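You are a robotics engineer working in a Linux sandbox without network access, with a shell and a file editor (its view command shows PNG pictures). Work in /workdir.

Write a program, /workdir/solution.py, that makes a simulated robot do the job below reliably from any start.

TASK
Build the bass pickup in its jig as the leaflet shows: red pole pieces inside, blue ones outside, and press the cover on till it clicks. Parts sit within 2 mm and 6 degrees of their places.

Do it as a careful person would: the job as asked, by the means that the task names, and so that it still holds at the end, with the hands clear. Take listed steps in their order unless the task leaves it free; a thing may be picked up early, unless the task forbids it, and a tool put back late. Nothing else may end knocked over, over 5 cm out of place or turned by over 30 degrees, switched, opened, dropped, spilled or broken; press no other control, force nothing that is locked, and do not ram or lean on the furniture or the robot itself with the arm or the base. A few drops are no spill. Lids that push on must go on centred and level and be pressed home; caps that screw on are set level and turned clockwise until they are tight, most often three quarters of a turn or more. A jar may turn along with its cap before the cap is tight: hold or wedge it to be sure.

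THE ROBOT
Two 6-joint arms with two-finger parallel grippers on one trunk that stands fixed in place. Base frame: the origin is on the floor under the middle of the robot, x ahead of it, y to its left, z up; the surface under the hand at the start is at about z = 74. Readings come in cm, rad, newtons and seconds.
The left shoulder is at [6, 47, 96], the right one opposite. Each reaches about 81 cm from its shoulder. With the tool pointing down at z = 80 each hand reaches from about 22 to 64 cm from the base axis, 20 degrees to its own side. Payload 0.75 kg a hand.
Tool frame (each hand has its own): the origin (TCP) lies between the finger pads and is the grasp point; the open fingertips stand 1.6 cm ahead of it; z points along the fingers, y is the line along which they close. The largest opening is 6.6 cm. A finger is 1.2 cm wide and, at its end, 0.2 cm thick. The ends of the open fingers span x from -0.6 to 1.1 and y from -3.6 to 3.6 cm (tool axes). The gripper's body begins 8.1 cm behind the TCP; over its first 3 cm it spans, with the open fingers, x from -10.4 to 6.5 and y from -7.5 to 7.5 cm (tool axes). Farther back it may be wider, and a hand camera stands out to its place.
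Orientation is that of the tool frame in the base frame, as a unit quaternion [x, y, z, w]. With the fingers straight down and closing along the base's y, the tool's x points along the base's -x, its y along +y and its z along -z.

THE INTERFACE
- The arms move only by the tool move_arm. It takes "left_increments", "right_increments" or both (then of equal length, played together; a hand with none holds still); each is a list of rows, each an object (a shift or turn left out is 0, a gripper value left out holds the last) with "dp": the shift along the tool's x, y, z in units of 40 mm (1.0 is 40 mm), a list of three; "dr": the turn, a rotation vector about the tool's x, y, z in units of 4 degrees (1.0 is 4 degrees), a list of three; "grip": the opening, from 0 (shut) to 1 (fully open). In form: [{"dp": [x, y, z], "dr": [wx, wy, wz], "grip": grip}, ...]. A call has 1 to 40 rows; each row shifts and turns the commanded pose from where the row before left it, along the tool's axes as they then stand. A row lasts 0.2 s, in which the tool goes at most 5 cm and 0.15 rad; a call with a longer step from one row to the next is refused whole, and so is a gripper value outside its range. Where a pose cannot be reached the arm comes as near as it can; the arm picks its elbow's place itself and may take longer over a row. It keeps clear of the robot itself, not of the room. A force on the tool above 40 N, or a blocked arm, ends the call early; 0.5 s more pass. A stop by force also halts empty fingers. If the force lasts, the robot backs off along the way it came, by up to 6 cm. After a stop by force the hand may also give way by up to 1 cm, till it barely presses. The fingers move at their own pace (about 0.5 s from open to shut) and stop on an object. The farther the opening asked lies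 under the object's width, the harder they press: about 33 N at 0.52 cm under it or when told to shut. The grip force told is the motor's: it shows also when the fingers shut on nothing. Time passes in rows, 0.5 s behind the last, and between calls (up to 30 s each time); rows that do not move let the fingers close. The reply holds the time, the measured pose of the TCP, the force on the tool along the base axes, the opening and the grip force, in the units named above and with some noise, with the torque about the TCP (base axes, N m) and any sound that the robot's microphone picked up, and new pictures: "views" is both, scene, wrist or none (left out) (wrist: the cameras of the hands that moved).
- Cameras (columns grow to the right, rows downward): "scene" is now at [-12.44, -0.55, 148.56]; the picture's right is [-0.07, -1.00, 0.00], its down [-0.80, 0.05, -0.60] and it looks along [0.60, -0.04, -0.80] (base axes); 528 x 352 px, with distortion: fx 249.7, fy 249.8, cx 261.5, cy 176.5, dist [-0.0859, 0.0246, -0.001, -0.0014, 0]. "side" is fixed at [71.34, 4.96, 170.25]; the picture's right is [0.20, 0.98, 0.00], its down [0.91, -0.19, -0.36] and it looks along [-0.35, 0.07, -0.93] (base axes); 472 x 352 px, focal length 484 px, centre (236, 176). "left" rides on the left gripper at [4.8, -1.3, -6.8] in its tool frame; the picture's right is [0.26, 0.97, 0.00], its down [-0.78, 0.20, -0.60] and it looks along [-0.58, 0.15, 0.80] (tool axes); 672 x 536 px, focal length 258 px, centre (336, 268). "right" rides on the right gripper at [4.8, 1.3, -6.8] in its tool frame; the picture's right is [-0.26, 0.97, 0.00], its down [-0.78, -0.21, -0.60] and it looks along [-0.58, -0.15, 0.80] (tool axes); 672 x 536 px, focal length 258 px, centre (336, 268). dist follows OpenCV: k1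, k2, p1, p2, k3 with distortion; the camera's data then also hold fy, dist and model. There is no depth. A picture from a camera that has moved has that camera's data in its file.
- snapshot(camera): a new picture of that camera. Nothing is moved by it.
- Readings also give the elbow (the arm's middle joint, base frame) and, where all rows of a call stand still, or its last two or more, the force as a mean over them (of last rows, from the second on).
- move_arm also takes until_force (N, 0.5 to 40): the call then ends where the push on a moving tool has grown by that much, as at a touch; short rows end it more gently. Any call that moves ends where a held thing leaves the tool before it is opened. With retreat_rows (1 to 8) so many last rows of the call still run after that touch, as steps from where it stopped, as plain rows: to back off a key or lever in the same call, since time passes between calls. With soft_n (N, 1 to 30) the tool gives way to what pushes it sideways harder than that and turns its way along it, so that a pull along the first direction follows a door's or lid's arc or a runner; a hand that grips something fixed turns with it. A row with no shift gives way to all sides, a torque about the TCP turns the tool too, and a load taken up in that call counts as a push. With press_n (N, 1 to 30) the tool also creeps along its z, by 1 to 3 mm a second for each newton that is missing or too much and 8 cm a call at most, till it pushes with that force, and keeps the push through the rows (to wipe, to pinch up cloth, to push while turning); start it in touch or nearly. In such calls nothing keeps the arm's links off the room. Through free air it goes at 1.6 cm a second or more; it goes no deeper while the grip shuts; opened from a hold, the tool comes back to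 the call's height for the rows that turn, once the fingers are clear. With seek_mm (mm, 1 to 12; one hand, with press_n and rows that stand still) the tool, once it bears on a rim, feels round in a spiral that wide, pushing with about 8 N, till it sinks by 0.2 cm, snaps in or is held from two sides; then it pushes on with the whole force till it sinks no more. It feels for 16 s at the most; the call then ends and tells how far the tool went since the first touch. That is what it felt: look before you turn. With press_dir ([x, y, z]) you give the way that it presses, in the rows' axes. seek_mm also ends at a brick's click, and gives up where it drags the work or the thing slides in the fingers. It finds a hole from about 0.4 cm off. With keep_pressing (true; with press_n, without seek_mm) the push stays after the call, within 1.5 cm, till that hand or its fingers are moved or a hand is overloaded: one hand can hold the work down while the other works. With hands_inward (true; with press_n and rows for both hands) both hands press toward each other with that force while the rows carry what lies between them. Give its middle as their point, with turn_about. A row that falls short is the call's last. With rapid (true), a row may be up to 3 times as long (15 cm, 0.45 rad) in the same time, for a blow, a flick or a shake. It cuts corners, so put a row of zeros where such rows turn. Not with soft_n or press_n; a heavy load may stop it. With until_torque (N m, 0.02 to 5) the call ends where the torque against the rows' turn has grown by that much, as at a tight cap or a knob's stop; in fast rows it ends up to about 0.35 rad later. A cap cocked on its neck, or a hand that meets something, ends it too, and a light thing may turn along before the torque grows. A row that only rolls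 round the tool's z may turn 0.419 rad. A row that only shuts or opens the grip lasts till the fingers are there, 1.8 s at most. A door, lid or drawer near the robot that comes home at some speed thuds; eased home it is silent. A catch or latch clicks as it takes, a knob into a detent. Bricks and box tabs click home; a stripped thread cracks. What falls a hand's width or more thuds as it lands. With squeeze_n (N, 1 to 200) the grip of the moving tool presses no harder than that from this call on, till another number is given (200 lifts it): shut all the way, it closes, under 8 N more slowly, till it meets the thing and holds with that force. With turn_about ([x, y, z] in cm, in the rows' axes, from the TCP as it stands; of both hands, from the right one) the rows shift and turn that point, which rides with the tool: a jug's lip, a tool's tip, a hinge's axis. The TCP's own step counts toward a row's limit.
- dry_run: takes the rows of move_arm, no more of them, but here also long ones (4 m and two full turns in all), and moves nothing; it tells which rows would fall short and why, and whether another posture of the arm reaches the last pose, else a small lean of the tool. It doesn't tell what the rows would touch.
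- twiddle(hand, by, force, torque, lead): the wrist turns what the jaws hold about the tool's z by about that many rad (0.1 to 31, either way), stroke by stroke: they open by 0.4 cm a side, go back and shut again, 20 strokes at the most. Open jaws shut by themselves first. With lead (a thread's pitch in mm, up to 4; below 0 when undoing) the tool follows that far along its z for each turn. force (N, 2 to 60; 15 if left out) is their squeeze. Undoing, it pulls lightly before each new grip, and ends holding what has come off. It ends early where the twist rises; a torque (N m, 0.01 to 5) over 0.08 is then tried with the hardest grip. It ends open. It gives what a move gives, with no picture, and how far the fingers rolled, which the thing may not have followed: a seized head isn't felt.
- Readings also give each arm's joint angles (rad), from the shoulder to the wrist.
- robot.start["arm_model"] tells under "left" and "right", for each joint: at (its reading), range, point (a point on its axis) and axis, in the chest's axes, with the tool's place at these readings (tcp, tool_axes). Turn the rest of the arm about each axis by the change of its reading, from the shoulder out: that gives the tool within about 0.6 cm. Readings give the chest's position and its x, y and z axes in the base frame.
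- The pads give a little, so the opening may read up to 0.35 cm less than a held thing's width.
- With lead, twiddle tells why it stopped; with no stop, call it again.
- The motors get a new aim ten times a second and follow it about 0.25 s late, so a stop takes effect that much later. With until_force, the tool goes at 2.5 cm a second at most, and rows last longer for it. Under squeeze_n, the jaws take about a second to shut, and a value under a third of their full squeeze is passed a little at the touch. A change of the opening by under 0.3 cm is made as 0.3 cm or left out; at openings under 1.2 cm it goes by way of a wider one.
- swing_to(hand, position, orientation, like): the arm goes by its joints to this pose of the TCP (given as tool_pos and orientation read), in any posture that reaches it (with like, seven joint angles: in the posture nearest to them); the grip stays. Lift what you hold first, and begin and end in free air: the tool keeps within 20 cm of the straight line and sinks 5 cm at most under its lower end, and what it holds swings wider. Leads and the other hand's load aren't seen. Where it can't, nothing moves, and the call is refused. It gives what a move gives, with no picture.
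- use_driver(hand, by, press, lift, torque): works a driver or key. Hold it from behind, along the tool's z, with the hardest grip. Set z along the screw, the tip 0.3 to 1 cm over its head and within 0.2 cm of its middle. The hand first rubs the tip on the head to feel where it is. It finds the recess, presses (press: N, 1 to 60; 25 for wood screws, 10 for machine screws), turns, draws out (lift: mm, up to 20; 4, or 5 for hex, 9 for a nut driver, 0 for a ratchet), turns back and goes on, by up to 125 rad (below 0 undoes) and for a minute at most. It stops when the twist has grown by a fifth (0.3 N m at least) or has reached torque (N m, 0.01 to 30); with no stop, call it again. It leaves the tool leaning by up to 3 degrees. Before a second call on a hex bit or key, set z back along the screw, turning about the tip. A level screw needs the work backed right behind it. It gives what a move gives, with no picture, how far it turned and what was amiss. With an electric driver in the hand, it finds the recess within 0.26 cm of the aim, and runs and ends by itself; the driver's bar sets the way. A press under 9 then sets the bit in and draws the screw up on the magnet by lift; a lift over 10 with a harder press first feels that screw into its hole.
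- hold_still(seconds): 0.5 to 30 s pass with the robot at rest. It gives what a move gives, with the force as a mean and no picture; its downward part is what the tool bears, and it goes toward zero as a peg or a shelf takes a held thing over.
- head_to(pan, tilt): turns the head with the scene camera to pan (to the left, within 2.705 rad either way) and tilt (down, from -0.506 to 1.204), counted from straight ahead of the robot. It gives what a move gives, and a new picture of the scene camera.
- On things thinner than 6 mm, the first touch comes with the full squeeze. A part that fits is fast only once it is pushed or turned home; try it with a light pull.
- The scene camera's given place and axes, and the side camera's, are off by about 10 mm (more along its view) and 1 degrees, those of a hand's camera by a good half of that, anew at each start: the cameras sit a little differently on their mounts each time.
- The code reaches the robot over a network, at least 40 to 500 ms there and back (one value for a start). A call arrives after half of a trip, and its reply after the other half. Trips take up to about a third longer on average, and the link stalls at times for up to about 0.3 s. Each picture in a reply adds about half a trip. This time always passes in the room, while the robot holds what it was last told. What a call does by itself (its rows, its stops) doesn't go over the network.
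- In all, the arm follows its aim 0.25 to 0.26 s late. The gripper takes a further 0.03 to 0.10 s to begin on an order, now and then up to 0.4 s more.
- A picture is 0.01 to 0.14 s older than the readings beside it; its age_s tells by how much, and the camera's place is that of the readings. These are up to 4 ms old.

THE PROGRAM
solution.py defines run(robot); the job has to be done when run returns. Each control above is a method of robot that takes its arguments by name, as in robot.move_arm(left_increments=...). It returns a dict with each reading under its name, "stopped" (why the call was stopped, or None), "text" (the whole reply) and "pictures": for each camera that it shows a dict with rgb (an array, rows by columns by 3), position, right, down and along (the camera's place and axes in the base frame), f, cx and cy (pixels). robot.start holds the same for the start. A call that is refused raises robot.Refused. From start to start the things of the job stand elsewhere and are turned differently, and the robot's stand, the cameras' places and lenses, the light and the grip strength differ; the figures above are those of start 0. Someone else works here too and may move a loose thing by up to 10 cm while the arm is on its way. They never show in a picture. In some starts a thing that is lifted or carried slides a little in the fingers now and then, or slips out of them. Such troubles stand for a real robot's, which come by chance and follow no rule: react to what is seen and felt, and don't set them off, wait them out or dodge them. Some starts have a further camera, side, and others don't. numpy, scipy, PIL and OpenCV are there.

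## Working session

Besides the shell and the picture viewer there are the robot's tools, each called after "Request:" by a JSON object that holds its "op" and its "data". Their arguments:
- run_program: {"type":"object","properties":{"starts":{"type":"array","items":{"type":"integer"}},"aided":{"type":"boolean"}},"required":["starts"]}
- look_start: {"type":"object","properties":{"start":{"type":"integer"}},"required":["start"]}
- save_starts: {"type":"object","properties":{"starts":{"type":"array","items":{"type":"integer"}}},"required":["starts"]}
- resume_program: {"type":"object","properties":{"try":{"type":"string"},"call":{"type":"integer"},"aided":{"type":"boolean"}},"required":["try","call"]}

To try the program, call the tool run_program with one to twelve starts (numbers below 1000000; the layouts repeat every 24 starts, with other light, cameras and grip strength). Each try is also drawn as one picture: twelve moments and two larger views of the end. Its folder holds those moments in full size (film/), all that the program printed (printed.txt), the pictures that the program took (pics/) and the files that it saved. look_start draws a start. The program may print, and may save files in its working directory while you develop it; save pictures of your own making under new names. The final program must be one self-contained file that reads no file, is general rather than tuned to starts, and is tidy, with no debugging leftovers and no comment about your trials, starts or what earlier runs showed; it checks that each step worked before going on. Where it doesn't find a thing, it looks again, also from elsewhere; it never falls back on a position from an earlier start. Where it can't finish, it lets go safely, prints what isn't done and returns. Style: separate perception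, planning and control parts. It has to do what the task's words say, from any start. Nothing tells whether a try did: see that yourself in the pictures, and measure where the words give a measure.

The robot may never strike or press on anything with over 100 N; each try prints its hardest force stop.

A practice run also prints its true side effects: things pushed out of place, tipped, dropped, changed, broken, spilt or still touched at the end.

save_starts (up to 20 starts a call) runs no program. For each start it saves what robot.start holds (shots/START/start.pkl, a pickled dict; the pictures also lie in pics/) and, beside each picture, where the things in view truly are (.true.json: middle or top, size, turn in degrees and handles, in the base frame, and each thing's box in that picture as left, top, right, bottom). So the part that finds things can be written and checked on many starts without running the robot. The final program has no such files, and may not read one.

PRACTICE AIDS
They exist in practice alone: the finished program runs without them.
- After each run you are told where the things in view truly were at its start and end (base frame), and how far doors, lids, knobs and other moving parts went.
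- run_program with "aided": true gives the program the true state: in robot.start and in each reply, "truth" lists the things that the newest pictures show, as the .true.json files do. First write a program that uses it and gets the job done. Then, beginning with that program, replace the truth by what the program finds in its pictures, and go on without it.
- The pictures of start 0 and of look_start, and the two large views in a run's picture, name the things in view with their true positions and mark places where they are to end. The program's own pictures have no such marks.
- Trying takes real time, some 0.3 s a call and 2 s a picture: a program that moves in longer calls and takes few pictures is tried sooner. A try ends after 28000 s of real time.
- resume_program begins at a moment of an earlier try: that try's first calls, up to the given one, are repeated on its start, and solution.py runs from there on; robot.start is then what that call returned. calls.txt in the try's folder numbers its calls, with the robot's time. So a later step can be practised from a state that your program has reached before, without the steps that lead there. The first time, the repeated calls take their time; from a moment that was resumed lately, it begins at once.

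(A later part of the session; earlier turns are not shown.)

```bash
cd /workdir && cat src/c_fitting.py src/d_finding.py src/e_calibration.py
```

```text
# ======================================================================================
# Perception: fitting models to pictures
# ======================================================================================

# Hue (degrees, from and to) and least saturation.
TINTS = {"red pole": (340, 371, 0.38), "blue pole": (200, 245, 0.3), "brass": (37, 60, 0.33),
         "wood": (20, 37, 0.25)}


def on_table(points, margin=0.0):
    """Which points lie over the part of the table where the work is."""
    flat = np.asarray(points)[..., :2]
    return np.all((flat > WORK_AREA[0] - margin) & (flat < WORK_AREA[1] + margin), axis=-1)


def camera_pose(picture):
    axes = np.transpose([picture["right"], picture["down"], picture["along"]])
    return pose(Rotation.from_matrix(axes).as_matrix(), picture["position"])


class Camera:
    """A hand camera at pose T, with the bodies that stand before its lens."""

    def __init__(self, picture, T, screens=()):
        self.T, self.screens, self.f = T, list(screens), picture["f"]
        self.centre = np.array([picture["cx"], picture["cy"]]) - 0.5
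        self.size = np.array(picture["rgb"].shape[1::-1])

    @property
    def eye(self):
        return self.T[:3, 3]

    def project(self, points):
        local = (np.asarray(points) - self.eye) @ self.T[:3, :3]
        return local[..., :2] / np.maximum(local[..., 2:], 1e-3) * self.f + self.centre

    def rays(self, pixels):
        flat = (np.asarray(pixels, float) - self.centre) / self.f
        return np.concatenate([flat, np.ones_like(flat[..., :1])], -1) @ self.T[:3, :3].T

    def at_height(self, pixels, z):
        rays = self.rays(pixels)
        return self.eye + rays * (z - self.eye[2]) / np.minimum(rays[..., 2:], -1e-3)

    def sees(self, points, screens=(), margin=0.08):
        pixels = self.project(points)
        seen = np.all((pixels > 3) & (pixels < self.size - 4), axis=1)
        for solid in itertools.chain(self.screens, screens):
            seen &= ~solid.hides(self.eye, points, margin)
        return seen

    def silhouette(self, solids, grow=0):
        """Pixels covered by the solids."""
        mask = np.zeros(self.size[::-1], np.uint8)
        for solid in solids:
            corners = solid.corners
            depth = (corners - self.eye) @ self.T[:3, 2] - 0.3
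            cuts = [corners[i] + (corners[j] - corners[i]) * depth[i] / (depth[i] - depth[j])
                    for i in np.flatnonzero(depth > 0) for j in np.flatnonzero(depth <= 0)]
            points = np.array(list(corners[depth > 0]) + cuts)
            if len(points) >= 3:
                hull = cv2.convexHull(np.clip(self.project(points), -2e4, 2e4).astype(np.int32))
                cv2.fillConvexPoly(mask, hull, 1)
        return cv2.dilate(mask, np.ones((2 * grow + 1,) * 2, np.uint8)) > 0


class View(Camera):
    """A picture, with its colours scaled so that the table is a neutral grey of 120."""

    def __init__(self, picture, T, screens=()):
        super().__init__(picture, T, screens)
        self.picture = picture
        self.open = ~self.silhouette(self.screens, 3)
        pixels = np.argwhere(self.open)[::23, ::-1]
        table = pixels[on_table(self.at_height(pixels, TABLE_Z), -8.0)]
        columns, rows = (table if len(table) > 300 else pixels).T
        rgb = picture["rgb"].astype(np.float32)
        self.rgb = rgb * (120 / np.median(rgb[rows, columns], axis=0).clip(20))
        fine = (self.rgb - cv2.GaussianBlur(self.rgb, (0, 0), 1.5)).mean(axis=2)
        self.grain = max(0.7, 1.5 * float(np.median(abs(fine[rows, columns]))))
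        hue, saturation, value = cv2.split(
            cv2.cvtColor(cv2.GaussianBlur(self.rgb, (0, 0), 0.8), cv2.COLOR_RGB2HSV))
        self.tinted = {tint: ((hue - low) % 360 < high - low) & (saturation > least)
                       & (saturation * value > 18) for tint, (low, high, least) in TINTS.items()}


def sample(image, pixels):
    flat = pixels.reshape(-1, 2).astype(np.float32)
    grid = np.zeros((len(flat) // 1000 + 1, 1000, 2), np.float32)
    grid.reshape(-1, 2)[:len(flat)] = flat
    values = cv2.remap(image, grid, None, cv2.INTER_CUBIC, borderMode=cv2.BORDER_REPLICATE)
    return values.reshape((-1,) + image.shape[2:])[:len(flat)].reshape(
        pixels.shape[:-1] + image.shape[2:])


def in_picture(view, edges):
    """The edges' pixels and their outward normals there."""
    pixels = view.project(edges.points)
    along = unit(view.project(edges.points + 0.01 * edges.tangents) - pixels)
    normals = along[:, ::-1] * (1, -1)
    out = view.project(edges.points + 0.01 * edges.outward) - pixels
    return pixels, normals * np.where(np.sum(normals * out, axis=1) < 0, -1, 1)[:, None]


def contrast(inner, outer, colour):
    """The step from inner to outer, in each edge's own channel."""
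    step = inner - outer
    return np.where(colour.any(axis=-1), np.sum(step * colour, axis=-1), norm(step, axis=-1) / 1.7)


def search_edges(view, edges, reach):
    """Looks across each edge for the nearest clear step: pixels, normals and trust."""
    pixels, normals = in_picture(view, edges)
    offsets = np.arange(-reach - 1.25, reach + 1.3, 0.25)
    lines = pixels[:, None] + offsets[:, None] * normals[:, None]
    along = (normals[:, ::-1] * (1, -1))[:, None]
    profile = sum(sample(view.rgb, lines + k * along) for k in (-0.9, 0, 0.9)) / 3
    steps = contrast(profile[:, :-8], profile[:, 8:], edges.colour[:, None])
    before, here, after = steps[:, :-2], steps[:, 1:-1], steps[:, 2:]
    offsets = offsets[5:-5]
    clear = np.maximum(here - 2.0 * view.grain, 0) * (here >= before) * (here > after)
    best = np.argmax(np.sqrt(clear) * np.exp(-(offsets / reach) ** 2), axis=1)
    a, b, c, clear = (v[np.arange(len(best)), best] for v in (before, here, after, clear))
    found = offsets[best] + 0.125 * np.clip((a - c) / np.minimum(a - 2 * b + c, -1e-6), -1, 1)
    return pixels + found[:, None] * normals, normals, clear / (clear + 2.5 * view.grain)


@dataclass
class Fit:
    T: np.ndarray
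    x: np.ndarray = None
    information: np.ndarray = None      # what the pictures tell about x
    matched: np.ndarray = field(default_factory=lambda: np.zeros(3))    # by group of edges
    shown: np.ndarray = field(default_factory=lambda: np.zeros(3))

    def support(self, *groups):
        """The share of the visible edges that were found where the model has them."""
        groups = list(groups or (OUTLINE, HOLES, FOOT))
        return self.matched[groups].sum() / max(self.shown[groups].sum(), 12)


def fit_model(views, shape, place, spread, reaches=(6, 4, 3, 2, 2), screens=(), x=None):
    """Finds the x for which the shape, posed at place(x), lies on the pictures' edges.

    spread is how far each element of x is expected to be from zero.
    """
    spread = np.asarray(spread, float)
    x = np.zeros(len(spread)) if x is None else np.array(x, float)
    for reach in reaches:
        T, found = place(x), []
        for view in views:
            edges = shape.edges(apply(inv(T), view.eye))
            edges = edges[view.sees(apply(T, edges.points), screens)]
            if len(edges.points):
                found.append((view, edges, *search_edges(view, edges.moved(T), reach)))
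        if not found:
            return Fit(T, x, np.zeros((len(x), len(x))))

        def misses(x):
            T = place(x)
            return np.concatenate([np.sum((view.project(apply(T, edges.points)) - pixels) * normals,
                                          axis=1) for view, edges, pixels, normals, _ in found])

        trust = np.concatenate([item[4] for item in found])
        miss, J = jacobian(misses, x)
        step = np.zeros(len(x))
        for scale in np.array([0.6, 0.3, 0.2, 0.2]) * reach:
            weight = trust / (1 + ((miss + J @ step) / scale) ** 2) ** 2 / 0.5 ** 2
            information = J.T @ (J * weight[:, None])
            step = -np.linalg.solve(information + np.diag(spread ** -2),
                                    J.T @ (weight * miss) + x / spread ** 2)
        x = x + step
    groups = np.concatenate([item[1].group for item in found])
    matched = np.minimum(1.5 * trust, 1) * np.exp(-(misses(x) / 1.0) ** 4)
    return Fit(place(x), x, information, np.bincount(groups, matched, 3),
               np.bincount(groups, None, 3).astype(float))


def turned_about(T, point, x):
    """T, turned by x[3:] about a point and shifted by x[:3], all in the outer frame."""
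    return pose(None, point) @ twist(x) @ pose(None, -np.asarray(point)) @ T


def fit_free(views, shape, T, shifts, turns, **options):
    """Fits all six freedoms, along and about the base axes, with these spreads."""
    middle = apply(T, shape.height * UP)
    return fit_model(views, shape, lambda x: turned_about(T, middle, x), np.r_[shifts, turns],
                     **options)


# ======================================================================================
# Perception: finding things
# ======================================================================================


@dataclass(eq=False)
class Thing:
    name: str
    T: np.ndarray
    seen_from: float = np.inf       # the distance of the camera that measured it
    moves: int = 0                  # how often it has been set down elsewhere

    @property
    def shape(self):
        return SHAPES[self.name]

    @property
    def solid(self):
        return self.shape.solid.moved(self.T)

    @property
    def is_pole(self):
        return isinstance(self.shape, Rod)

    @property
    def is_lying(self):
        return tilt_of(self.T) > 45 * DEG

    @property
    def is_flat(self):
        return tilt_of(self.T) < 3 * DEG and self.T[2, 3] < TABLE_Z + 0.35

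    @property
    def middle(self):
        return apply(self.T, self.shape.middle if self.is_pole else self.shape.height * UP)

    def moved(self, T):
        return Thing(self.name, T @ self.T, moves=self.moves)


def blobs(mask, least):
    """The pixels of each connected patch."""
    count, labels, stats, _ = cv2.connectedComponentsWithStats(mask.astype(np.uint8))
    for label, (x, y, width, height, area) in enumerate(stats):
        if label and area >= least:
            yield np.argwhere(labels[y:y + height, x:x + width] == label)[:, ::-1] + (x, y)


def box_round(points):
    """Pose, length and width of the smallest rectangle round level points."""
    (x, y), (a, b), angle = cv2.minAreaRect(points[:, :2].astype(np.float32))
    yaw = angle * DEG + (np.pi / 2 if b > a else 0)
    return pose(rot_z(yaw), (x, y, points[0, 2])), max(a, b), min(a, b)


def turned_like(T, other):
    """T or T turned half round, whichever is more like the other pose."""
    return T if T[:3, 0] @ other[:3, 0] >= 0 else T @ pose(rot_z(np.pi))


def find_plate(view, expected=None):
    """The fit of the bare baseplate, in its own axes, or None."""
    guesses = [] if expected is None else [expected]
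    for pixels in blobs(view.tinted["brass"], 300):
        T, length, width = box_round(view.at_height(pixels, TABLE_Z + PLATE_TOP))
        if on_table(T[:3, 3]) and 7.5 < length < 12 and 4.2 < width < 7:
            guesses.append(turned_like(T, pose(rot_z(-np.pi / 2))))
    fits = []
    for guess in guesses:
        fit = fit_model([view], PLATE, lambda x: guess @ twist(x), [2] * 3 + [0.1] * 3,
                        (14, 10, 7, 5, 3, 2, 2, 2))
        near = expected is None or norm((fit.T - expected)[:3, 3]) < 6
        if near and fit.matched.sum() > 95 and fit.support() > 0.75 and tilt_of(fit.T) < 12 * DEG:
            fits.append(fit)
    return max(fits, key=lambda fit: fit.matched.sum(), default=None)


def find_rack(views, screens):
    """The pose of the wooden rack, or None."""
    fits = []
    for view in views:
        for pixels in blobs(view.tinted["wood"] & ~view.silhouette(screens, 3), 400):
            T, length, width = box_round(view.at_height(pixels, TABLE_Z + 1))
            if on_table(T[:3, 3]) and abs(length - 15.4) + 2 * abs(width - 8) < 4:
                fits.append(fit_free([view], RACK, T @ shift(z=-1), (0.6, 0.6, 0.002),
                                     (1e-4, 1e-4, 0.05), reaches=(10, 8, 6, 4, 3, 2)))
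    fit = max(fits, key=lambda fit: fit.matched.sum(), default=None)
    return fit.T if fit and fit.support() > 0.5 else None


def step_score(view, edges, poses):
    """For each pose, how much of the edges lies on steps from light inside to dark outside."""
    grey = np.log(cv2.GaussianBlur(view.rgb.mean(axis=2), (0, 0), 1.0) + 20)
    grey[~view.open] = np.nan
    grey[[0, -1]] = grey[:, [0, -1]] = np.nan
    inner, outer = (sample(grey, view.project(
        (edges.points + side * edges.outward) @ poses[:, :3, :3].transpose(0, 2, 1)
        + poses[:, None, :3, 3])) for side in (-0.35, 0.35))
    return np.nan_to_num(np.clip(inner - outer, -0.15, 0.15) / 0.15).sum(axis=1)


def find_leaflet(views, jig):
    """The pose of the leaflet that stands behind the jig, or None."""
    poses = np.array([jig @ pose(rot_z(turn * DEG)) @ shift(along, behind, -PLATE_TOP)
                      for turn in range(-25, 26, 2) for behind in np.arange(5, 28, 0.4)
                      for along in (-15, 0, 15)])
    T = poses[np.argmax(sum(step_score(view, LEAFLET.foot, poses) for view in views))]
    poses = np.array([T @ shift(along) for along in np.arange(-25, 25, 0.3)])
    T = poses[np.argmax(sum(step_score(view, LEAFLET.edges(None), poses) for view in views))]
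    fit = fit_model(views, LEAFLET, lambda x: T @ pose(rot_z(x[2]), (x[0], x[1], 0)), (1, 1, 0.05))
    return fit.T if fit.matched[FOOT] > 15 and fit.support(FOOT) > 0.4 else None


def paint_overlap(view, name, T, screens):
    """How well a pole's paint and the pixels of its colour cover each other, from 0 to 1."""
    paint = SHAPES[name].paint.moved(T)
    pixels = view.project(paint.corners)
    low, high = (np.clip(corner, 0, view.size - 1).astype(int)
                 for corner in (pixels.min(axis=0) - 4, pixels.max(axis=0) + 6))
    grid = np.mgrid[low[0]:high[0], low[1]:high[1]].reshape(2, -1).T
    if not len(grid):
        return 0.0
    ends = view.eye + unit(view.rays(grid)) * norm(paint.corners.mean(axis=0) - view.eye)
    shown = view.sees(ends, screens, 0.0) & view.open[grid[:, 1], grid[:, 0]]
    inside = paint.hides(view.eye, 2 * ends - view.eye, 0.0) & shown
    colour = view.tinted[name][grid[:, 1], grid[:, 0]] & shown
    return np.sum(colour & inside) / max(np.sum(colour | inside), 1)


def resting_poses(view, rod, pixel, solids, lying):
    """The poses in which a pole, at rest on something, would have its paint at a pixel."""
    turns = [rot_z(k * 30 * DEG) @ rot_y(np.pi / 2) for k in range(12)] if lying else [np.eye(3)]
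    for support, R in itertools.product([TABLE] + solids, turns):
        paint = R @ rod.middle
        T = pose(R, view.at_height(pixel, support.top + lying * rod.radius + paint[2]) - paint)
        centre = apply(T, rod.height / 2 * UP)
        if (support.distance(np.r_[centre[:2], support.top]) < 0.2
                and all(solid.distance(centre) > 0.15 for solid in solids)):
            yield T


def fit_pole(views, name, T, screens):
    """Fits a pole that stands or lies about at T; gives a score from 0 to 1 and the pose."""
    rod = SHAPES[name]
    middle, turn = apply(T, rod.middle), 0.3 if tilt_of(T) > 45 * DEG else 1e-3
    fit = fit_model(views, rod, lambda x: turned_about(T, middle, np.r_[x[:3], 0, 0, x[3]]),
                    (0.3, 0.3, 0.06, turn), (8, 5, 3, 2, 2), screens)
    overlap = paint_overlap(views[-1], name, fit.T, screens)
    return 0.5 * fit.support(OUTLINE) + 0.2 * fit.support(FOOT) + 0.3 * overlap, fit.T


def pole_at(views, name, pixel, screens):
    """The score and the pose of the pole whose paint is at a pixel of the last picture."""
    fits = [(0, None)]
    for lying in (False, True):
        fits += [fit_pole(views, name, T, screens)
                 for T in resting_poses(views[-1], SHAPES[name], pixel, screens, lying)]
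        best = max(fits, key=lambda fit: fit[0])
        if best[0] > 0.82:
            break
    return best


def paint_spots(view, name, shown):
    """The middles of the patches of a pole's colour that are about as big as its paint."""
    for pixels in blobs(view.tinted[name] & shown, 12):
        point = view.at_height(pixels.mean(axis=0), TABLE_Z + 1.5)
        sight = point - view.eye
        area = view.f ** 2 * norm(sight) / (sight @ view.T[:3, 2]) ** 3
        if on_table(point) and area > 25 and 0.3 < len(pixels) / area < 2.2:
            yield pixels.mean(axis=0)


def paint_near(view, thing):
    """The middle of the pixels of a pole's colour round the place where it should be, or None."""
    pixels = np.argwhere(view.tinted[thing.name])[:, ::-1]
    rays, aim = unit(view.rays(pixels)), unit(thing.middle - view.eye)
    for radius in (1.1, 0.8, 0.7):
        near = norm(rays - aim, axis=1) < radius / norm(thing.middle - view.eye)
        if near.sum() < 10:
            return None
        aim = unit(rays[near].mean(axis=0))
    return pixels[near].mean(axis=0)


def edge_field(view, z, scale, screens):
    """The edges of the picture laid out flat at height z, as doubled-angle vectors."""
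    fine = 2 * scale
    xs, ys = (np.arange(low * fine, high * fine) / fine + 0.5 / fine for low, high in WORK_AREA.T)
    points = np.stack(np.broadcast_arrays(xs[None], ys[:, None], z), axis=-1)
    pixels = view.project(points).astype(np.float32)
    flat = cv2.remap(np.log(cv2.GaussianBlur(view.rgb, (0, 0), 0.7) + 20), pixels, None,
                     cv2.INTER_LINEAR)
    shown = cv2.remap((view.open & ~view.silhouette(screens, 2)).astype(np.uint8), pixels, None,
                      cv2.INTER_NEAREST)
    shown &= norm(points - view.eye, axis=-1) < 55
    flat, shown = (cv2.resize(a, None, fx=0.5, fy=0.5, interpolation=cv2.INTER_AREA)
                   for a in (flat, cv2.erode(shown, np.ones((7, 7), np.uint8))))
    gx, gy = (cv2.Sobel(flat, -1, *order) / 8 for order in ((1, 0), (0, 1)))
    doubled = np.stack([np.mean(gx * gx - gy * gy, axis=2), np.mean(2 * gx * gy, axis=2)], axis=-1)
    return doubled / (norm(doubled, axis=-1, keepdims=True) + 0.04 ** 2) * shown[..., None]


def match_slab(view, slab, z, screens, scale=5):
    """Rough poses at which the top face of a slab that lies at z matches the picture's edges."""
    field_ = edge_field(view, z + slab.height, scale, screens).astype(np.float32)
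    half = int(5.5 * scale)
    field_ = cv2.copyMakeBorder(field_, *[half] * 4, cv2.BORDER_CONSTANT)
    yaws, scores = np.arange(36) * 5 * DEG, []
    for yaw in yaws:
        edges = slab.top.moved(pose(rot_z(yaw)))
        angle = 2 * np.arctan2(edges.outward[:, 1], edges.outward[:, 0])
        template = np.zeros((2 * half + 1, 2 * half + 1, 2), np.float32)
        column, row = np.rint(edges.points[:, :2] * scale + half).astype(int).T
        np.add.at(template, (row, column), np.c_[np.cos(angle), np.sin(angle)] / len(angle))
        scores.append(cv2.matchTemplate(field_, template, cv2.TM_CCORR))
    best, turn = np.max(scores, axis=0), np.argmax(scores, axis=0)
    peaks = np.argwhere((best > 0.3) & (best == cv2.dilate(best, np.ones((5, 5), np.uint8))))
    for row, column in sorted(peaks, key=lambda peak: -best[tuple(peak)])[:8]:
        x, y = WORK_AREA[0] + (np.array([column, row]) + 0.5) / scale
        yield pose(rot_z(yaws[turn[row, column]]), (x, y, z))


def coil_colour(view, T, screens):
    points = apply(T, [(x, y, COIL.height) for x in np.linspace(-3, 3, 13) for y in (-0.8, 0.8)])
    red, _, blue = np.median(sample(view.rgb, view.project(points[view.sees(points, screens)])), 0)
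    return "cream coil" if red > 1.1 * blue and red > 90 else "black coil"


def fit_slab(views, slab, T, screens, flat):
    """Fits a coil or the cover that lies flat on the table, or anyhow."""
    if flat:
        T = pose(rot_z(yaw_of(T)), (*T[:2, 3], TABLE_Z))
    rise, tilt = (0.1, 0.005) if flat else (0.8, 0.2)

    def fit_from(T):
        return fit_free(views, slab, T, (0.5, 0.5, rise), (tilt, tilt, 0.1), screens=screens,
                        reaches=(10, 6, 4, 3, 2, 2) if flat else (10, 8, 6, 5, 4, 3, 2, 2))

    fit = fit_from(T)
    if fit.support(HOLES) > 0.3:        # it may have caught on one hole too far along
        others = [fit_from(fit.T @ shift(way * HOLE_PITCH)) for way in (-1, 1)]
        fit = max([fit] + others, key=lambda fit: fit.matched.sum() - 0.4 * fit.shown.sum())
    return fit


def spot_slabs(view, slabs, screens, flat):
    """Coils and the cover: those that lie flat on the table, or those that lie on something."""
    fits = [(slab, fit_slab([view], slab, T, screens, flat)) for slab in slabs
            for height in ((0,) if flat else (0.7, 1.7, 3.2))
            for T in match_slab(view, slab, TABLE_Z + height, screens)]
    found = []
    for slab, fit in sorted(fits, key=lambda item: -item[1].matched.sum()):
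        whole = fit.shown[[OUTLINE, HOLES]].sum() > 0.65 * len(slab.top.points)
        if whole and fit.support(OUTLINE) > 0.6 and fit.support(HOLES) > 0.5:
            thing = Thing("cover" if slab is COVER else coil_colour(view, fit.T, screens), fit.T)
            if all(other.solid.distance(thing.middle - 0.5 * UP) > 0.5 for other in found):
                found.append(thing)
    return found

# ======================================================================================
# Perception: where the hands truly are
# ======================================================================================


class ArmModel:
    """Turns an arm's readings into the true poses of its tool and its camera.

    x holds six joint offsets, the error of the camera's mount, and the sag of two joints.
    """
    SPREAD = np.r_[[2 * DEG] * 6, [0.5] * 3, [0.6 * DEG] * 3, [0.3 * DEG] * 2]

    def __init__(self, start, side):
        self.chain = Chain(start, side)
        self.lens = start["pictures"][side]
        self.given_mount = inv(self.chain.at_start) @ camera_pose(self.lens)
        self.x = np.zeros(len(self.SPREAD))

    @property
    def mount(self):
        return self.given_mount @ twist(self.x[6:12])

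    def offsets(self, q):
        return self.x[:6] + np.r_[0, self.x[12:] * self.chain.gravity_levers(q), 0, 0, 0]

    def tool(self, q):
        return self.chain.forward(q + self.offsets(q))

    def joints_for(self, T):
        """The readings at which the tool is truly at T."""
        q = self.chain.inverse(T)
        return q - self.offsets(q - self.x[:6])

    def camera(self, tool, opening):
        return Camera(self.lens, tool @ self.mount, [s.moved(tool) for s in finger_solids(opening)])

    def view(self, picture, opening):
        q = self.chain.inverse(camera_pose(picture) @ inv(self.given_mount))
        tool = self.tool(q)
        view = View(picture, tool @ self.mount, self.camera(tool, opening).screens)
        view.q, view.tool = q, tool
        return view


class Calibration:
    """Finds the errors of both arms and the jig's pose from pictures of the baseplate."""

    def __init__(self):
        self.sightings, self.jig = [], None

    def add(self, model, view, fit):
        floor = np.diag([0.025] * 3 + [0.003] * 3) ** 2
        covariance = 3 * inv(fit.information + 1e-3 * np.eye(6)) + floor
        self.sightings.append((model, view.q, inv(view.T) @ fit.T,
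                               np.linalg.cholesky(inv(covariance)).T))
        if self.jig is None:
            self.jig = pose(rot_z(yaw_of(fit.T)), (*fit.T[:2, 3], TABLE_Z + PLATE_TOP))
        self.solve()

    def misses(self, jig):
        return np.array([weight @ untwist(inv(model.tool(q) @ model.mount @ local) @ jig)
                         for model, q, local, weight in self.sightings])

    def agreeing(self, model):
        """How many of an arm's pictures the calibration explains."""
        return sum(sighting[0] is model and norm(miss) < 6
                   for sighting, miss in zip(self.sightings, self.misses(self.jig)))

    def solve(self):
        models = list(dict.fromkeys(sighting[0] for sighting in self.sightings))
        spread = np.r_[np.tile(ArmModel.SPREAD, len(models)), 5, 5, 0.3]

        def jig_at(z):
            x = z * spread
            for model, part in zip(models, np.split(x[:-3], len(models))):
                model.x = part
            return self.jig @ pose(rot_z(x[-1]), (x[-3], x[-2], 0))

        z = np.r_[np.concatenate([model.x for model in models]), 0, 0, 0] / spread
        for scale in (np.inf, 30, 10, 5, 4):
            miss, J = jacobian(lambda z: self.misses(jig_at(z)).ravel(), z)
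            weight = np.repeat(1 / (1 + (norm(miss.reshape(-1, 6), axis=1) / scale) ** 2), 6)
            z = z - np.linalg.solve(J.T @ (J * weight[:, None]) + np.eye(len(z)),
                                    J.T @ (weight * miss) + z)
        self.jig = jig_at(z)
```

```bash
cd /workdir && cat src/g_planning.py
```

```text
# ======================================================================================
# Planning
# ======================================================================================

LONGEST_SPAN = 60.0
JOINT_MARGINS = np.array([0.18, 0.04, 0.18, 0.18, 0.18, 0.18])
TRAVEL_HEIGHT = TABLE_Z + 7.0       # of the fingertips
HOVER = 2.5                         # above a grasp

# How far the fingers' lowest corner reaches below the top of a part that they hold.
GRIP_DEPTH = {"black coil": 0.65, "cream coil": 0.42, "cover": 1.0, "red pole": 0.8, "blue pole": 0.8}
GRASP_PLAY, RELEASE_PLAY = 1.6, 0.55        # the opening beyond a part's width
PRESSING_CORNER = TIP - (TIP_HALF_WIDTH, 0, 0)


def raised(T, height):
    return shift(z=height) @ T


def tip_of(tool):
    return apply(tool, TIP)


@functools.lru_cache(64)
def hand_shape(opening):
    """The hand's bodies, and points on their edges."""
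    fingers = finger_solids(opening)
    points = [s.outline(0.3 if s.corners[:, 2].max() > 0 else 1.0) for s in fingers + HAND_BODY]
    return fingers + HAND_BODY, np.unique(np.vstack(points).round(3), axis=0)


def clearance(tool, opening, obstacles, load=None):
    """The least distance of the hand, and of the points that it carries, from the obstacles."""
    solids, points = hand_shape(round(opening, 1))
    points = apply(tool, points if load is None else np.vstack([points, load]))
    least = 10.0
    for obstacle in obstacles:
        if obstacle.distance(tool[:3, 3]) < 24:
            least = min(least, obstacle.distance(points).min())
        if least < 0:
            break
        if obstacle.distance(tool[:3, 3]) < 12 and obstacle is not TABLE:
            corners = apply(inv(tool), obstacle.corners)
            least = min(least, *(solid.distance(corners).min() for solid in solids))
    return least


def strain(model, tool, tolerance=0.0):
    """How awkward a pose is for an arm; infinite where it is out of reach by over tolerance."""
    span, q = model.chain.span(tool), model.joints_for(tool)
    room = np.min(np.minimum(q - model.chain.low, model.chain.high - q) / JOINT_MARGINS)
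    if span > LONGEST_SPAN + tolerance or room < 1 - tolerance or q[4] < 0.22 - 0.1 * tolerance:
        return np.inf
    return (max(span - 56.5, 0) / 2) ** 2 + (max(0.55 - q[4], 0) / 0.2) ** 2 + max(2.6 - room, 0)


def lifted(tool):
    return raised(tool, max(TRAVEL_HEIGHT - tip_of(tool)[2], 0))


def joint_path(stations, step):
    """Joint angles from station to station, no joint turning by more than step at a time."""
    return [a + (b - a) * t for a, b in zip(stations, stations[1:])
            for t in np.linspace(0, 1, int(abs(b - a).max() / step) + 2)[1:]]


def plan_route(model, start, goal, opening, obstacles, load=None):
    """Stations in joint angles from one pose to another, clear of the obstacles, or None."""
    first, last = model.joints_for(lifted(start)), model.joints_for(lifted(goal))
    margin = min(2.0, *(clearance(model.tool(q), opening, obstacles, load) - 0.2
                        for q in (first, last)))
    halfway = model.tool((first + last) / 2)
    inward = unit((model.chain.shoulder - halfway[:3, 3]) * (1, 1, 0))
    for up, back in ((0, 0), (3, 0), (5, 5), (9, 10), (14, 15), (20, 20)):
        via = (first + last) / 2
        via[:3] = model.joints_for(shift(*(up * UP + back * inward)) @ halfway)[:3]
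        stations = [first, via, last] if up else [first, last]
        if all(clearance(model.tool(q), opening, obstacles, load) > margin
               for q in joint_path(stations, 0.07)):
            return stations
    return None


def aimed_at(model, point, heading, lean, distance):
    """The tool pose from which the camera has the point clear of the fingers."""
    spot = apply(model.mount, unit(np.array([0, -0.55, 1.0])) * distance)
    return pose(hand_axes(heading, lean), point) @ shift(*-spot)


def bearing(model, point):
    x, y, _ = point - model.chain.shoulder
    return np.arctan2(y, x)


def plate_view(model, jig, taken, obstacles, margin):
    """The view of the baseplate in the posture that is most unlike those taken so far."""
    rim, options = apply(jig, PLATE.top.points), []
    for turn, lean, distance in itertools.product(range(-165, 180, 30), (-40, -25, 5, 20, 35),
                                                  (15, 18, 22, 28)):
        tool = aimed_at(model, jig[:3, 3], bearing(model, jig[:3, 3]) + turn * DEG, lean * DEG,
                        distance)
        if strain(model, tool) < 3:
            q = model.joints_for(tool)
            novelty = min([norm((q - other) * (3, 2, 2, 1, 2, 0.5)) for other in taken], default=0)
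            options.append((0.06 * distance - novelty, tool))
    for _, tool in sorted(options, key=lambda option: option[0]):
        if (clearance(tool, FULL_OPENING, obstacles) > margin
                and model.camera(tool, FULL_OPENING).sees(rim, margin=margin / 10).mean() > 0.9):
            return tool
    return None


def table_cells():
    cells = np.array([(x, y, TABLE_Z + 1) for x in np.arange(*WORK_AREA[:, 0], 3.0)
                      for y in np.arange(*WORK_AREA[:, 1], 3.0)])
    return cells[on_table(cells, -2)]


def well_seen(camera, points, screens):
    sight = camera.eye - points
    return (camera.sees(points, screens, 0.8) & (norm(sight, axis=1) < 34)
            & (unit(sight)[:, 2] > 0.55))


def search_view(model, cells, weights, obstacles):
    """The worth and the tool pose of the view that shows most of the weighted cells."""
    options = []
    for cell in cells[np.random.default_rng(int(weights.sum() * 99)).choice(
            len(cells), 14, p=weights / weights.sum())]:
        for turn, lean in itertools.product(range(-150, 151, 60), (-40, -25, 5, 20)):
            tool = aimed_at(model, cell, bearing(model, cell) + turn * DEG, lean * DEG, 24)
            if strain(model, tool) < 3 and tip_of(tool)[2] > TRAVEL_HEIGHT + 2:
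                seen = well_seen(model.camera(tool, FULL_OPENING), cells, obstacles[1:2])
                options.append((weights[seen].sum(), tool))
    for worth, tool in sorted(options, key=lambda option: -option[0]):
        if clearance(tool, FULL_OPENING, obstacles) > 3:
            return worth, tool
    return 0, None


def seat_view(model, load, seat, bench):
    """The tool pose above a seat from which the held part hides least of the work."""
    above = raised(seat, entry_height(load.name) + 2.4) @ inv(load.T)
    across = unit(above[:3, 1] * (1, 1, 0))
    assembly, options = Assembly(bench.fitted), []
    for a, b in itertools.product((0, -2.5, 2.5, -5, 5), (0, -2.5, 2.5)):
        tool = shift(*(a * across + b * np.cross(UP, across))) @ above
        if strain(model, tool) < 5 and clearance(tool, load.shape.width, bench.obstacles(),
                                                 load.solid.corners) > 1.0:
            camera = model.camera(tool, load.shape.width)
            points = apply(bench.plate, assembly.edges(apply(inv(bench.plate), camera.eye)).points)
            shown = camera.sees(points, [load.solid.moved(tool)], 0.2).sum()
            options.append((min(shown, 110) - 6 * np.hypot(a, b), tool))
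    return max(options, key=lambda option: option[0], default=(0, above))[1]


def inspection_view(model, tool, thing, bench):
    """A pose near the tool's from which the camera sees a fitted part at a slant."""
    rim, options = apply(bench.plate, PLATE.top.points), []
    for offset in itertools.product(range(-9, 10, 3), range(-9, 10, 3), (0, 3)):
        moved = shift(*offset) @ lifted(tool)
        if strain(model, moved) < 3:
            camera = model.camera(moved, FULL_OPENING)
            sight = camera.eye - thing.middle
            shown = 2 * share_shown(camera, thing, []) + camera.sees(rim).mean()
            slant = np.arccos(unit(sight)[2])
            options.append((abs(slant / DEG - 35) / 12 + norm(sight) / 6 - 3 * shown, moved))
    for _, moved in sorted(options, key=lambda option: option[0]):
        if clearance(moved, FULL_OPENING, bench.obstacles()) > 1.2:
            return moved
    return lifted(tool)


def press_pose(model, point, obstacles):
    """The easiest pose in which the shut fingers' lowest corner is on a point, or None."""
    options = []
    for heading, lean in itertools.product(range(0, 360, 10), range(9, 46, 3)):
        tool = pose(hand_axes(heading * DEG, -lean * DEG), point) @ shift(*-PRESSING_CORNER)
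        cost = strain(model, tool) + strain(model, lifted(tool)) / 2 + (lean / 28) ** 2
        if cost < np.inf:
            room = clearance(tool, 0.0, obstacles)
            options.append((cost + 12 * max(0.45 - room, 0), room, tool))
    return min((option for option in options if option[1] > 0), key=lambda option: option[0],
               default=[None])[-1]


def entry_height(name):
    """How high above its seat a part meets what it has to slip into or over."""
    return PIN_HEIGHT if SHAPES[name] is COIL else COIL.height


def release_height(name):
    """How high above its seat a part is let go, with the fingers clear of the coils' tops."""
    if name in ("black coil", "cover"):
        return 0.12
    return max(GRIP_DEPTH[name] - SHAPES[name].height + COIL.height + 0.2, 0.45)


def seatings(name, seat, plate):
    """Each pose in which a part can enter its seat, and the height at which to let it go.

    The level one comes first. Tipping a part toward the robot shortens the reach; it is then
    let go as soon as it is caught.
    """
    yield seat, release_height(name)
    for degrees in {COIL: (3, 6, 8), COVER: (2, 4)}.get(SHAPES[name], ()):
        yield (turned_about(seat, seat[:3, 3], np.r_[0, 0, 0, degrees * DEG * plate[:3, 0]]),
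               max(release_height(name), entry_height(name) - 2.4 / degrees))


def plan_seating(model, load, seat, bench):
    """The pose and the height at which to let a held part go over its seat, or None."""
    opening, entry = load.shape.width + RELEASE_PLAY, entry_height(load.name)
    for tolerance in (0, 0.5):
        for goal, lowest in seatings(load.name, seat, bench.plate):
            for height in np.arange(lowest - 0.05, entry - 0.17, 0.03):
                tool = raised(goal, height) @ inv(load.T)
                if strain(model, tool, tolerance) == np.inf:
                    break
                if clearance(tool, opening, bench.obstacles()) > 0.04:
                    return goal, height
    return None


@dataclass(eq=False)
class Grasp:
    """A way to hold a part: the tool's pose in the part's axes."""
    model: ArmModel
    tool: np.ndarray
    cost: float
    skew: float = 0.0               # the shutting fingers turn the part by this much

    @property
    def taking(self):
        """The tool's pose in the part's axes before the fingers shut."""
        return pose(rot_z(self.skew)) @ self.tool

    def opening(self, shape):
        return FULL_OPENING if self.skew else min(shape.width + GRASP_PLAY, FULL_OPENING)


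def grasps_of(thing, models):
    """All grasps with the fingers on the part's two sides."""
    shape = thing.shape
    leans, offsets = range(6, 49, 3), (0,) if thing.is_pole else (0, -1, 1, -2, 2, -2.8, 2.8)
    if thing.is_lying:
        leans = (42, 45, 48, 51, 60, 75, 90)
    for model, degrees, side, offset in itertools.product(models, leans, (-1, 1), offsets):
        lean = side * degrees * DEG
        bite = GRIP_DEPTH[thing.name] - TIP_HALF_WIDTH * abs(np.sin(lean))
        if thing.is_lying:
            bite, offset = 0.6, side * (0.3 - TIP_HALF_WIDTH * np.cos(lean))
        tool = pose(hand_axes(0, lean), (offset, 0, shape.height - bite)) @ shift(*-TIP)
        yield Grasp(model, tool, (degrees / 28) ** 2 + (offset / 1.6) ** 2 + (side > 0) * 1.5)


def skewed(grasps, thing):
    """Grasps askew to a part's sides, for parts that lie too far away to be taken squarely."""
    skews = {COIL: (12, 20, 28, 36), COVER: (8, 14)}.get(thing.shape, ())
    return [Grasp(grasp.model, grasp.tool, grasp.cost + (skew / 12) ** 2, side * skew * DEG)
            for grasp in grasps for skew in skews for side in (-1, 1)
            if 0.45 < abs(grasp.tool[0, 2]) < 0.7 and abs(tip_of(grasp.tool)[0]) < 2.5]


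def equivalents(T, shape):
    """The poses in which a part looks the same."""
    turns = 24 if isinstance(shape, Rod) and tilt_of(T) < 45 * DEG else 2
    return [T @ pose(rot_z(2 * np.pi * k / turns)) for k in range(turns)]


class Site:
    """A place where a part is taken, left or fitted, and the hand's room there."""

    def __init__(self, T, shape, obstacles, use):
        self.shape, self.poses, self.obstacles, self.use = shape, equivalents(T, shape), obstacles, use
        self.reached, self.checked = {}, {}

    def tool(self, T, grasp):
        return T @ (grasp.taking if self.use == "take" else grasp.tool)

    def options(self, grasp):
        """The strain and the number of each pose of the part in which the grasp is in reach."""
        if grasp not in self.reached:
            costs = [strain(grasp.model, self.tool(T, grasp)) for T in self.poses]
            self.reached[grasp] = sorted((cost, k) for k, cost in enumerate(costs) if cost < np.inf)
        return self.reached[grasp]

    def room(self, T, grasp):
        """How near the hand, and a part that it turns, come to anything on the way down."""
        opening = self.shape.width + RELEASE_PLAY if self.use == "fit" else grasp.opening(self.shape)
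        tool, swept = self.tool(T, grasp), None
        if grasp.skew and self.use == "take":
            swept = apply(inv(grasp.tool), self.shape.rim[0][::4] + 0.6 * UP)
        return min(clearance(raised(tool, h), opening, self.obstacles, swept)
                   for h in (0, 0.7, 1.5, HOVER, 5))

    def best(self, grasp):
        """The cost and the part's pose of the best approach; crowded ones cost more."""
        if grasp not in self.checked:
            best = np.inf, None
            for cost, k in self.options(grasp):
                T = self.poses[k]
                if cost < best[0] and strain(grasp.model, lifted(self.tool(T, grasp))) < np.inf:
                    room = self.room(T, grasp)
                    cost += 12 * max(0.45 - room, 0) if room > 0.03 else np.inf
                    if cost < best[0]:
                        best = cost, T
            self.checked[grasp] = best
        return self.checked[grasp]


@dataclass
class Carry:
    """One pick and place: the grasp, and the part's poses before and after."""
    grasp: Grasp
    source: np.ndarray
    target: np.ndarray
    cost: float
    thing: Thing = None
    to_seat: bool = False


def plan_carry(grasps, source, target):
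    """The easiest carry from one site to another, or None."""
    bounds = []
    for grasp in grasps:
        there = target.options(grasp)
        here = source.options(grasp) if there else []
        if here:
            bounds.append((grasp.cost + there[0][0] + here[0][0], grasp))
    best = None
    for bound, grasp in sorted(bounds, key=lambda item: item[0]):
        if best and bound >= best.cost:
            break
        leaving, after = target.best(grasp)
        taking, before = source.best(grasp) if leaving < np.inf else (np.inf, None)
        cost = grasp.cost + taking + leaving
        if cost < (best.cost if best else np.inf):
            best = Carry(grasp, before, after, cost)
    return best


def site_for(bench, thing, T, use):
    return Site(T, thing.shape, bench.obstacles(thing), use)


def free_places(bench, thing):
    """Poses on open table that both hands reach, the roomiest first."""
    spots = np.array([(x, y, TABLE_Z) for x in range(32, 47, 2) for y in range(-12, 13, 3)])
    room = np.min([solid.distance(spots + 0.4 * UP) for solid in bench.screens(thing)], axis=0)
    worth = np.minimum(room - thing.shape.length / 2, 5) - 0.08 * norm(spots[:, :2] - (38, 0), axis=1)
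    for k in np.argsort(-worth)[:12:2]:
        for yaw in (0,) if thing.is_pole else (90, 60, 120, 30, 150, 0):
            T = pose(rot_z(yaw * DEG), spots[k])
            outline = apply(T, thing.shape.solid.outline(0.5) if not thing.is_pole else [(0, 0, 0.5)])
            if min(solid.distance(outline).min() for solid in bench.screens(thing)) > 1.5:
                yield T


def resting_place(bench, model, tool, load):
    """Where to leave a part, however it sits in the fingers: upright if that can be done."""
    grasp, places = Grasp(model, inv(load.T), 0), list(free_places(bench, load))
    for T in places:
        cost, T = site_for(bench, load, T, "leave").best(grasp)
        if cost < np.inf:
            return T
    for T in places:
        T = pose((tool @ load.T)[:3, :3], T[:3, 3])
        T = raised(T, TABLE_Z - apply(T, load.shape.solid.corners)[:, 2].min())
        if strain(model, T @ grasp.tool) < np.inf:
            return T
    return None


def plan_relay(bench, thing, grasps, final, target):
    """The cost and the first leg of the easiest way to the seat by way of the open table."""
    source, relays = site_for(bench, thing, thing.T, "take"), []
    grasps = [grasp for grasp in grasps if source.options(grasp)]
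    for T in free_places(bench, thing) if grasps else ():
        place = site_for(bench, thing, T, "leave")
        first = plan_carry(grasps, source, place)
        second = first and plan_carry(final, place, target)
        if second:
            first.thing = thing
            relays.append((second.cost + 0.5 * first.cost, first))
        if len(relays) >= (1 if thing.is_pole else 5):
            break
    return min(relays, key=lambda relay: relay[0], default=(np.inf, None))


def plan_way(bench, models, things, T):
    """The next carry that brings one of some like things to T, or to where that is easier."""
    target = Site(T, things[0].shape, bench.obstacles(things[0] if len(things) == 1 else None), "fit")
    final = [grasp for grasp in grasps_of(Thing(things[0].name, T), models)
             if grasp.tool[0, 2] < 0 and target.options(grasp)]
    direct = []
    for thing in things:
        carry = tilt_of(thing.T) < 25 * DEG and plan_carry(
            final, site_for(bench, thing, thing.T, "take"), target)
        if carry:
            carry.thing, carry.to_seat = thing, True
            direct.append(carry)
    best = min(direct, key=lambda carry: carry.cost, default=None)
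    if not final or best and (best.cost < 8 or best.thing.moves):
        return best
    for thing in sorted(things, key=lambda thing: thing.moves):
        grasps = list(grasps_of(thing, models))
        cost, carry = plan_relay(bench, thing, grasps, final, target)
        if carry is None and best is None:
            cost, carry = plan_relay(bench, thing, skewed(grasps, thing), final, target)
        if carry and (best is None or cost < best.cost):
            return carry
    return best


def plan_step(bench, models, name, seat):
    """The next carry for a step of the leaflet, or None."""
    things = [thing for thing in bench.loose if thing.name == name]
    for T, height in seatings(name, bench.plate @ seat, bench.plate) if things else ():
        carry = plan_way(bench, models, things, raised(T, height))
        if carry:
            return carry
    return None


def plan_clearing(bench, models):
    """A carry that brings out a pole that the filled jig would put out of reach, or None."""
    filled = Solid.box((-4.3, 4.3), (-2.3, 2.3), (0, 2.1)).moved(bench.jig)
    for thing in bench.loose:
        if thing.is_pole and not thing.moves and filled.distance(thing.middle) < 16:
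            grasps = list(grasps_of(thing, models))
            later = Site(thing.T, thing.shape, bench.obstacles(thing) + [filled], "take")
            if all(later.best(grasp)[0] > 5 for grasp in grasps):
                source = site_for(bench, thing, thing.T, "take")
                for T in free_places(bench, thing):
                    carry = plan_carry(grasps, source, site_for(bench, thing, T, "leave"))
                    if carry:
                        carry.thing = thing
                        return carry
    return None
```

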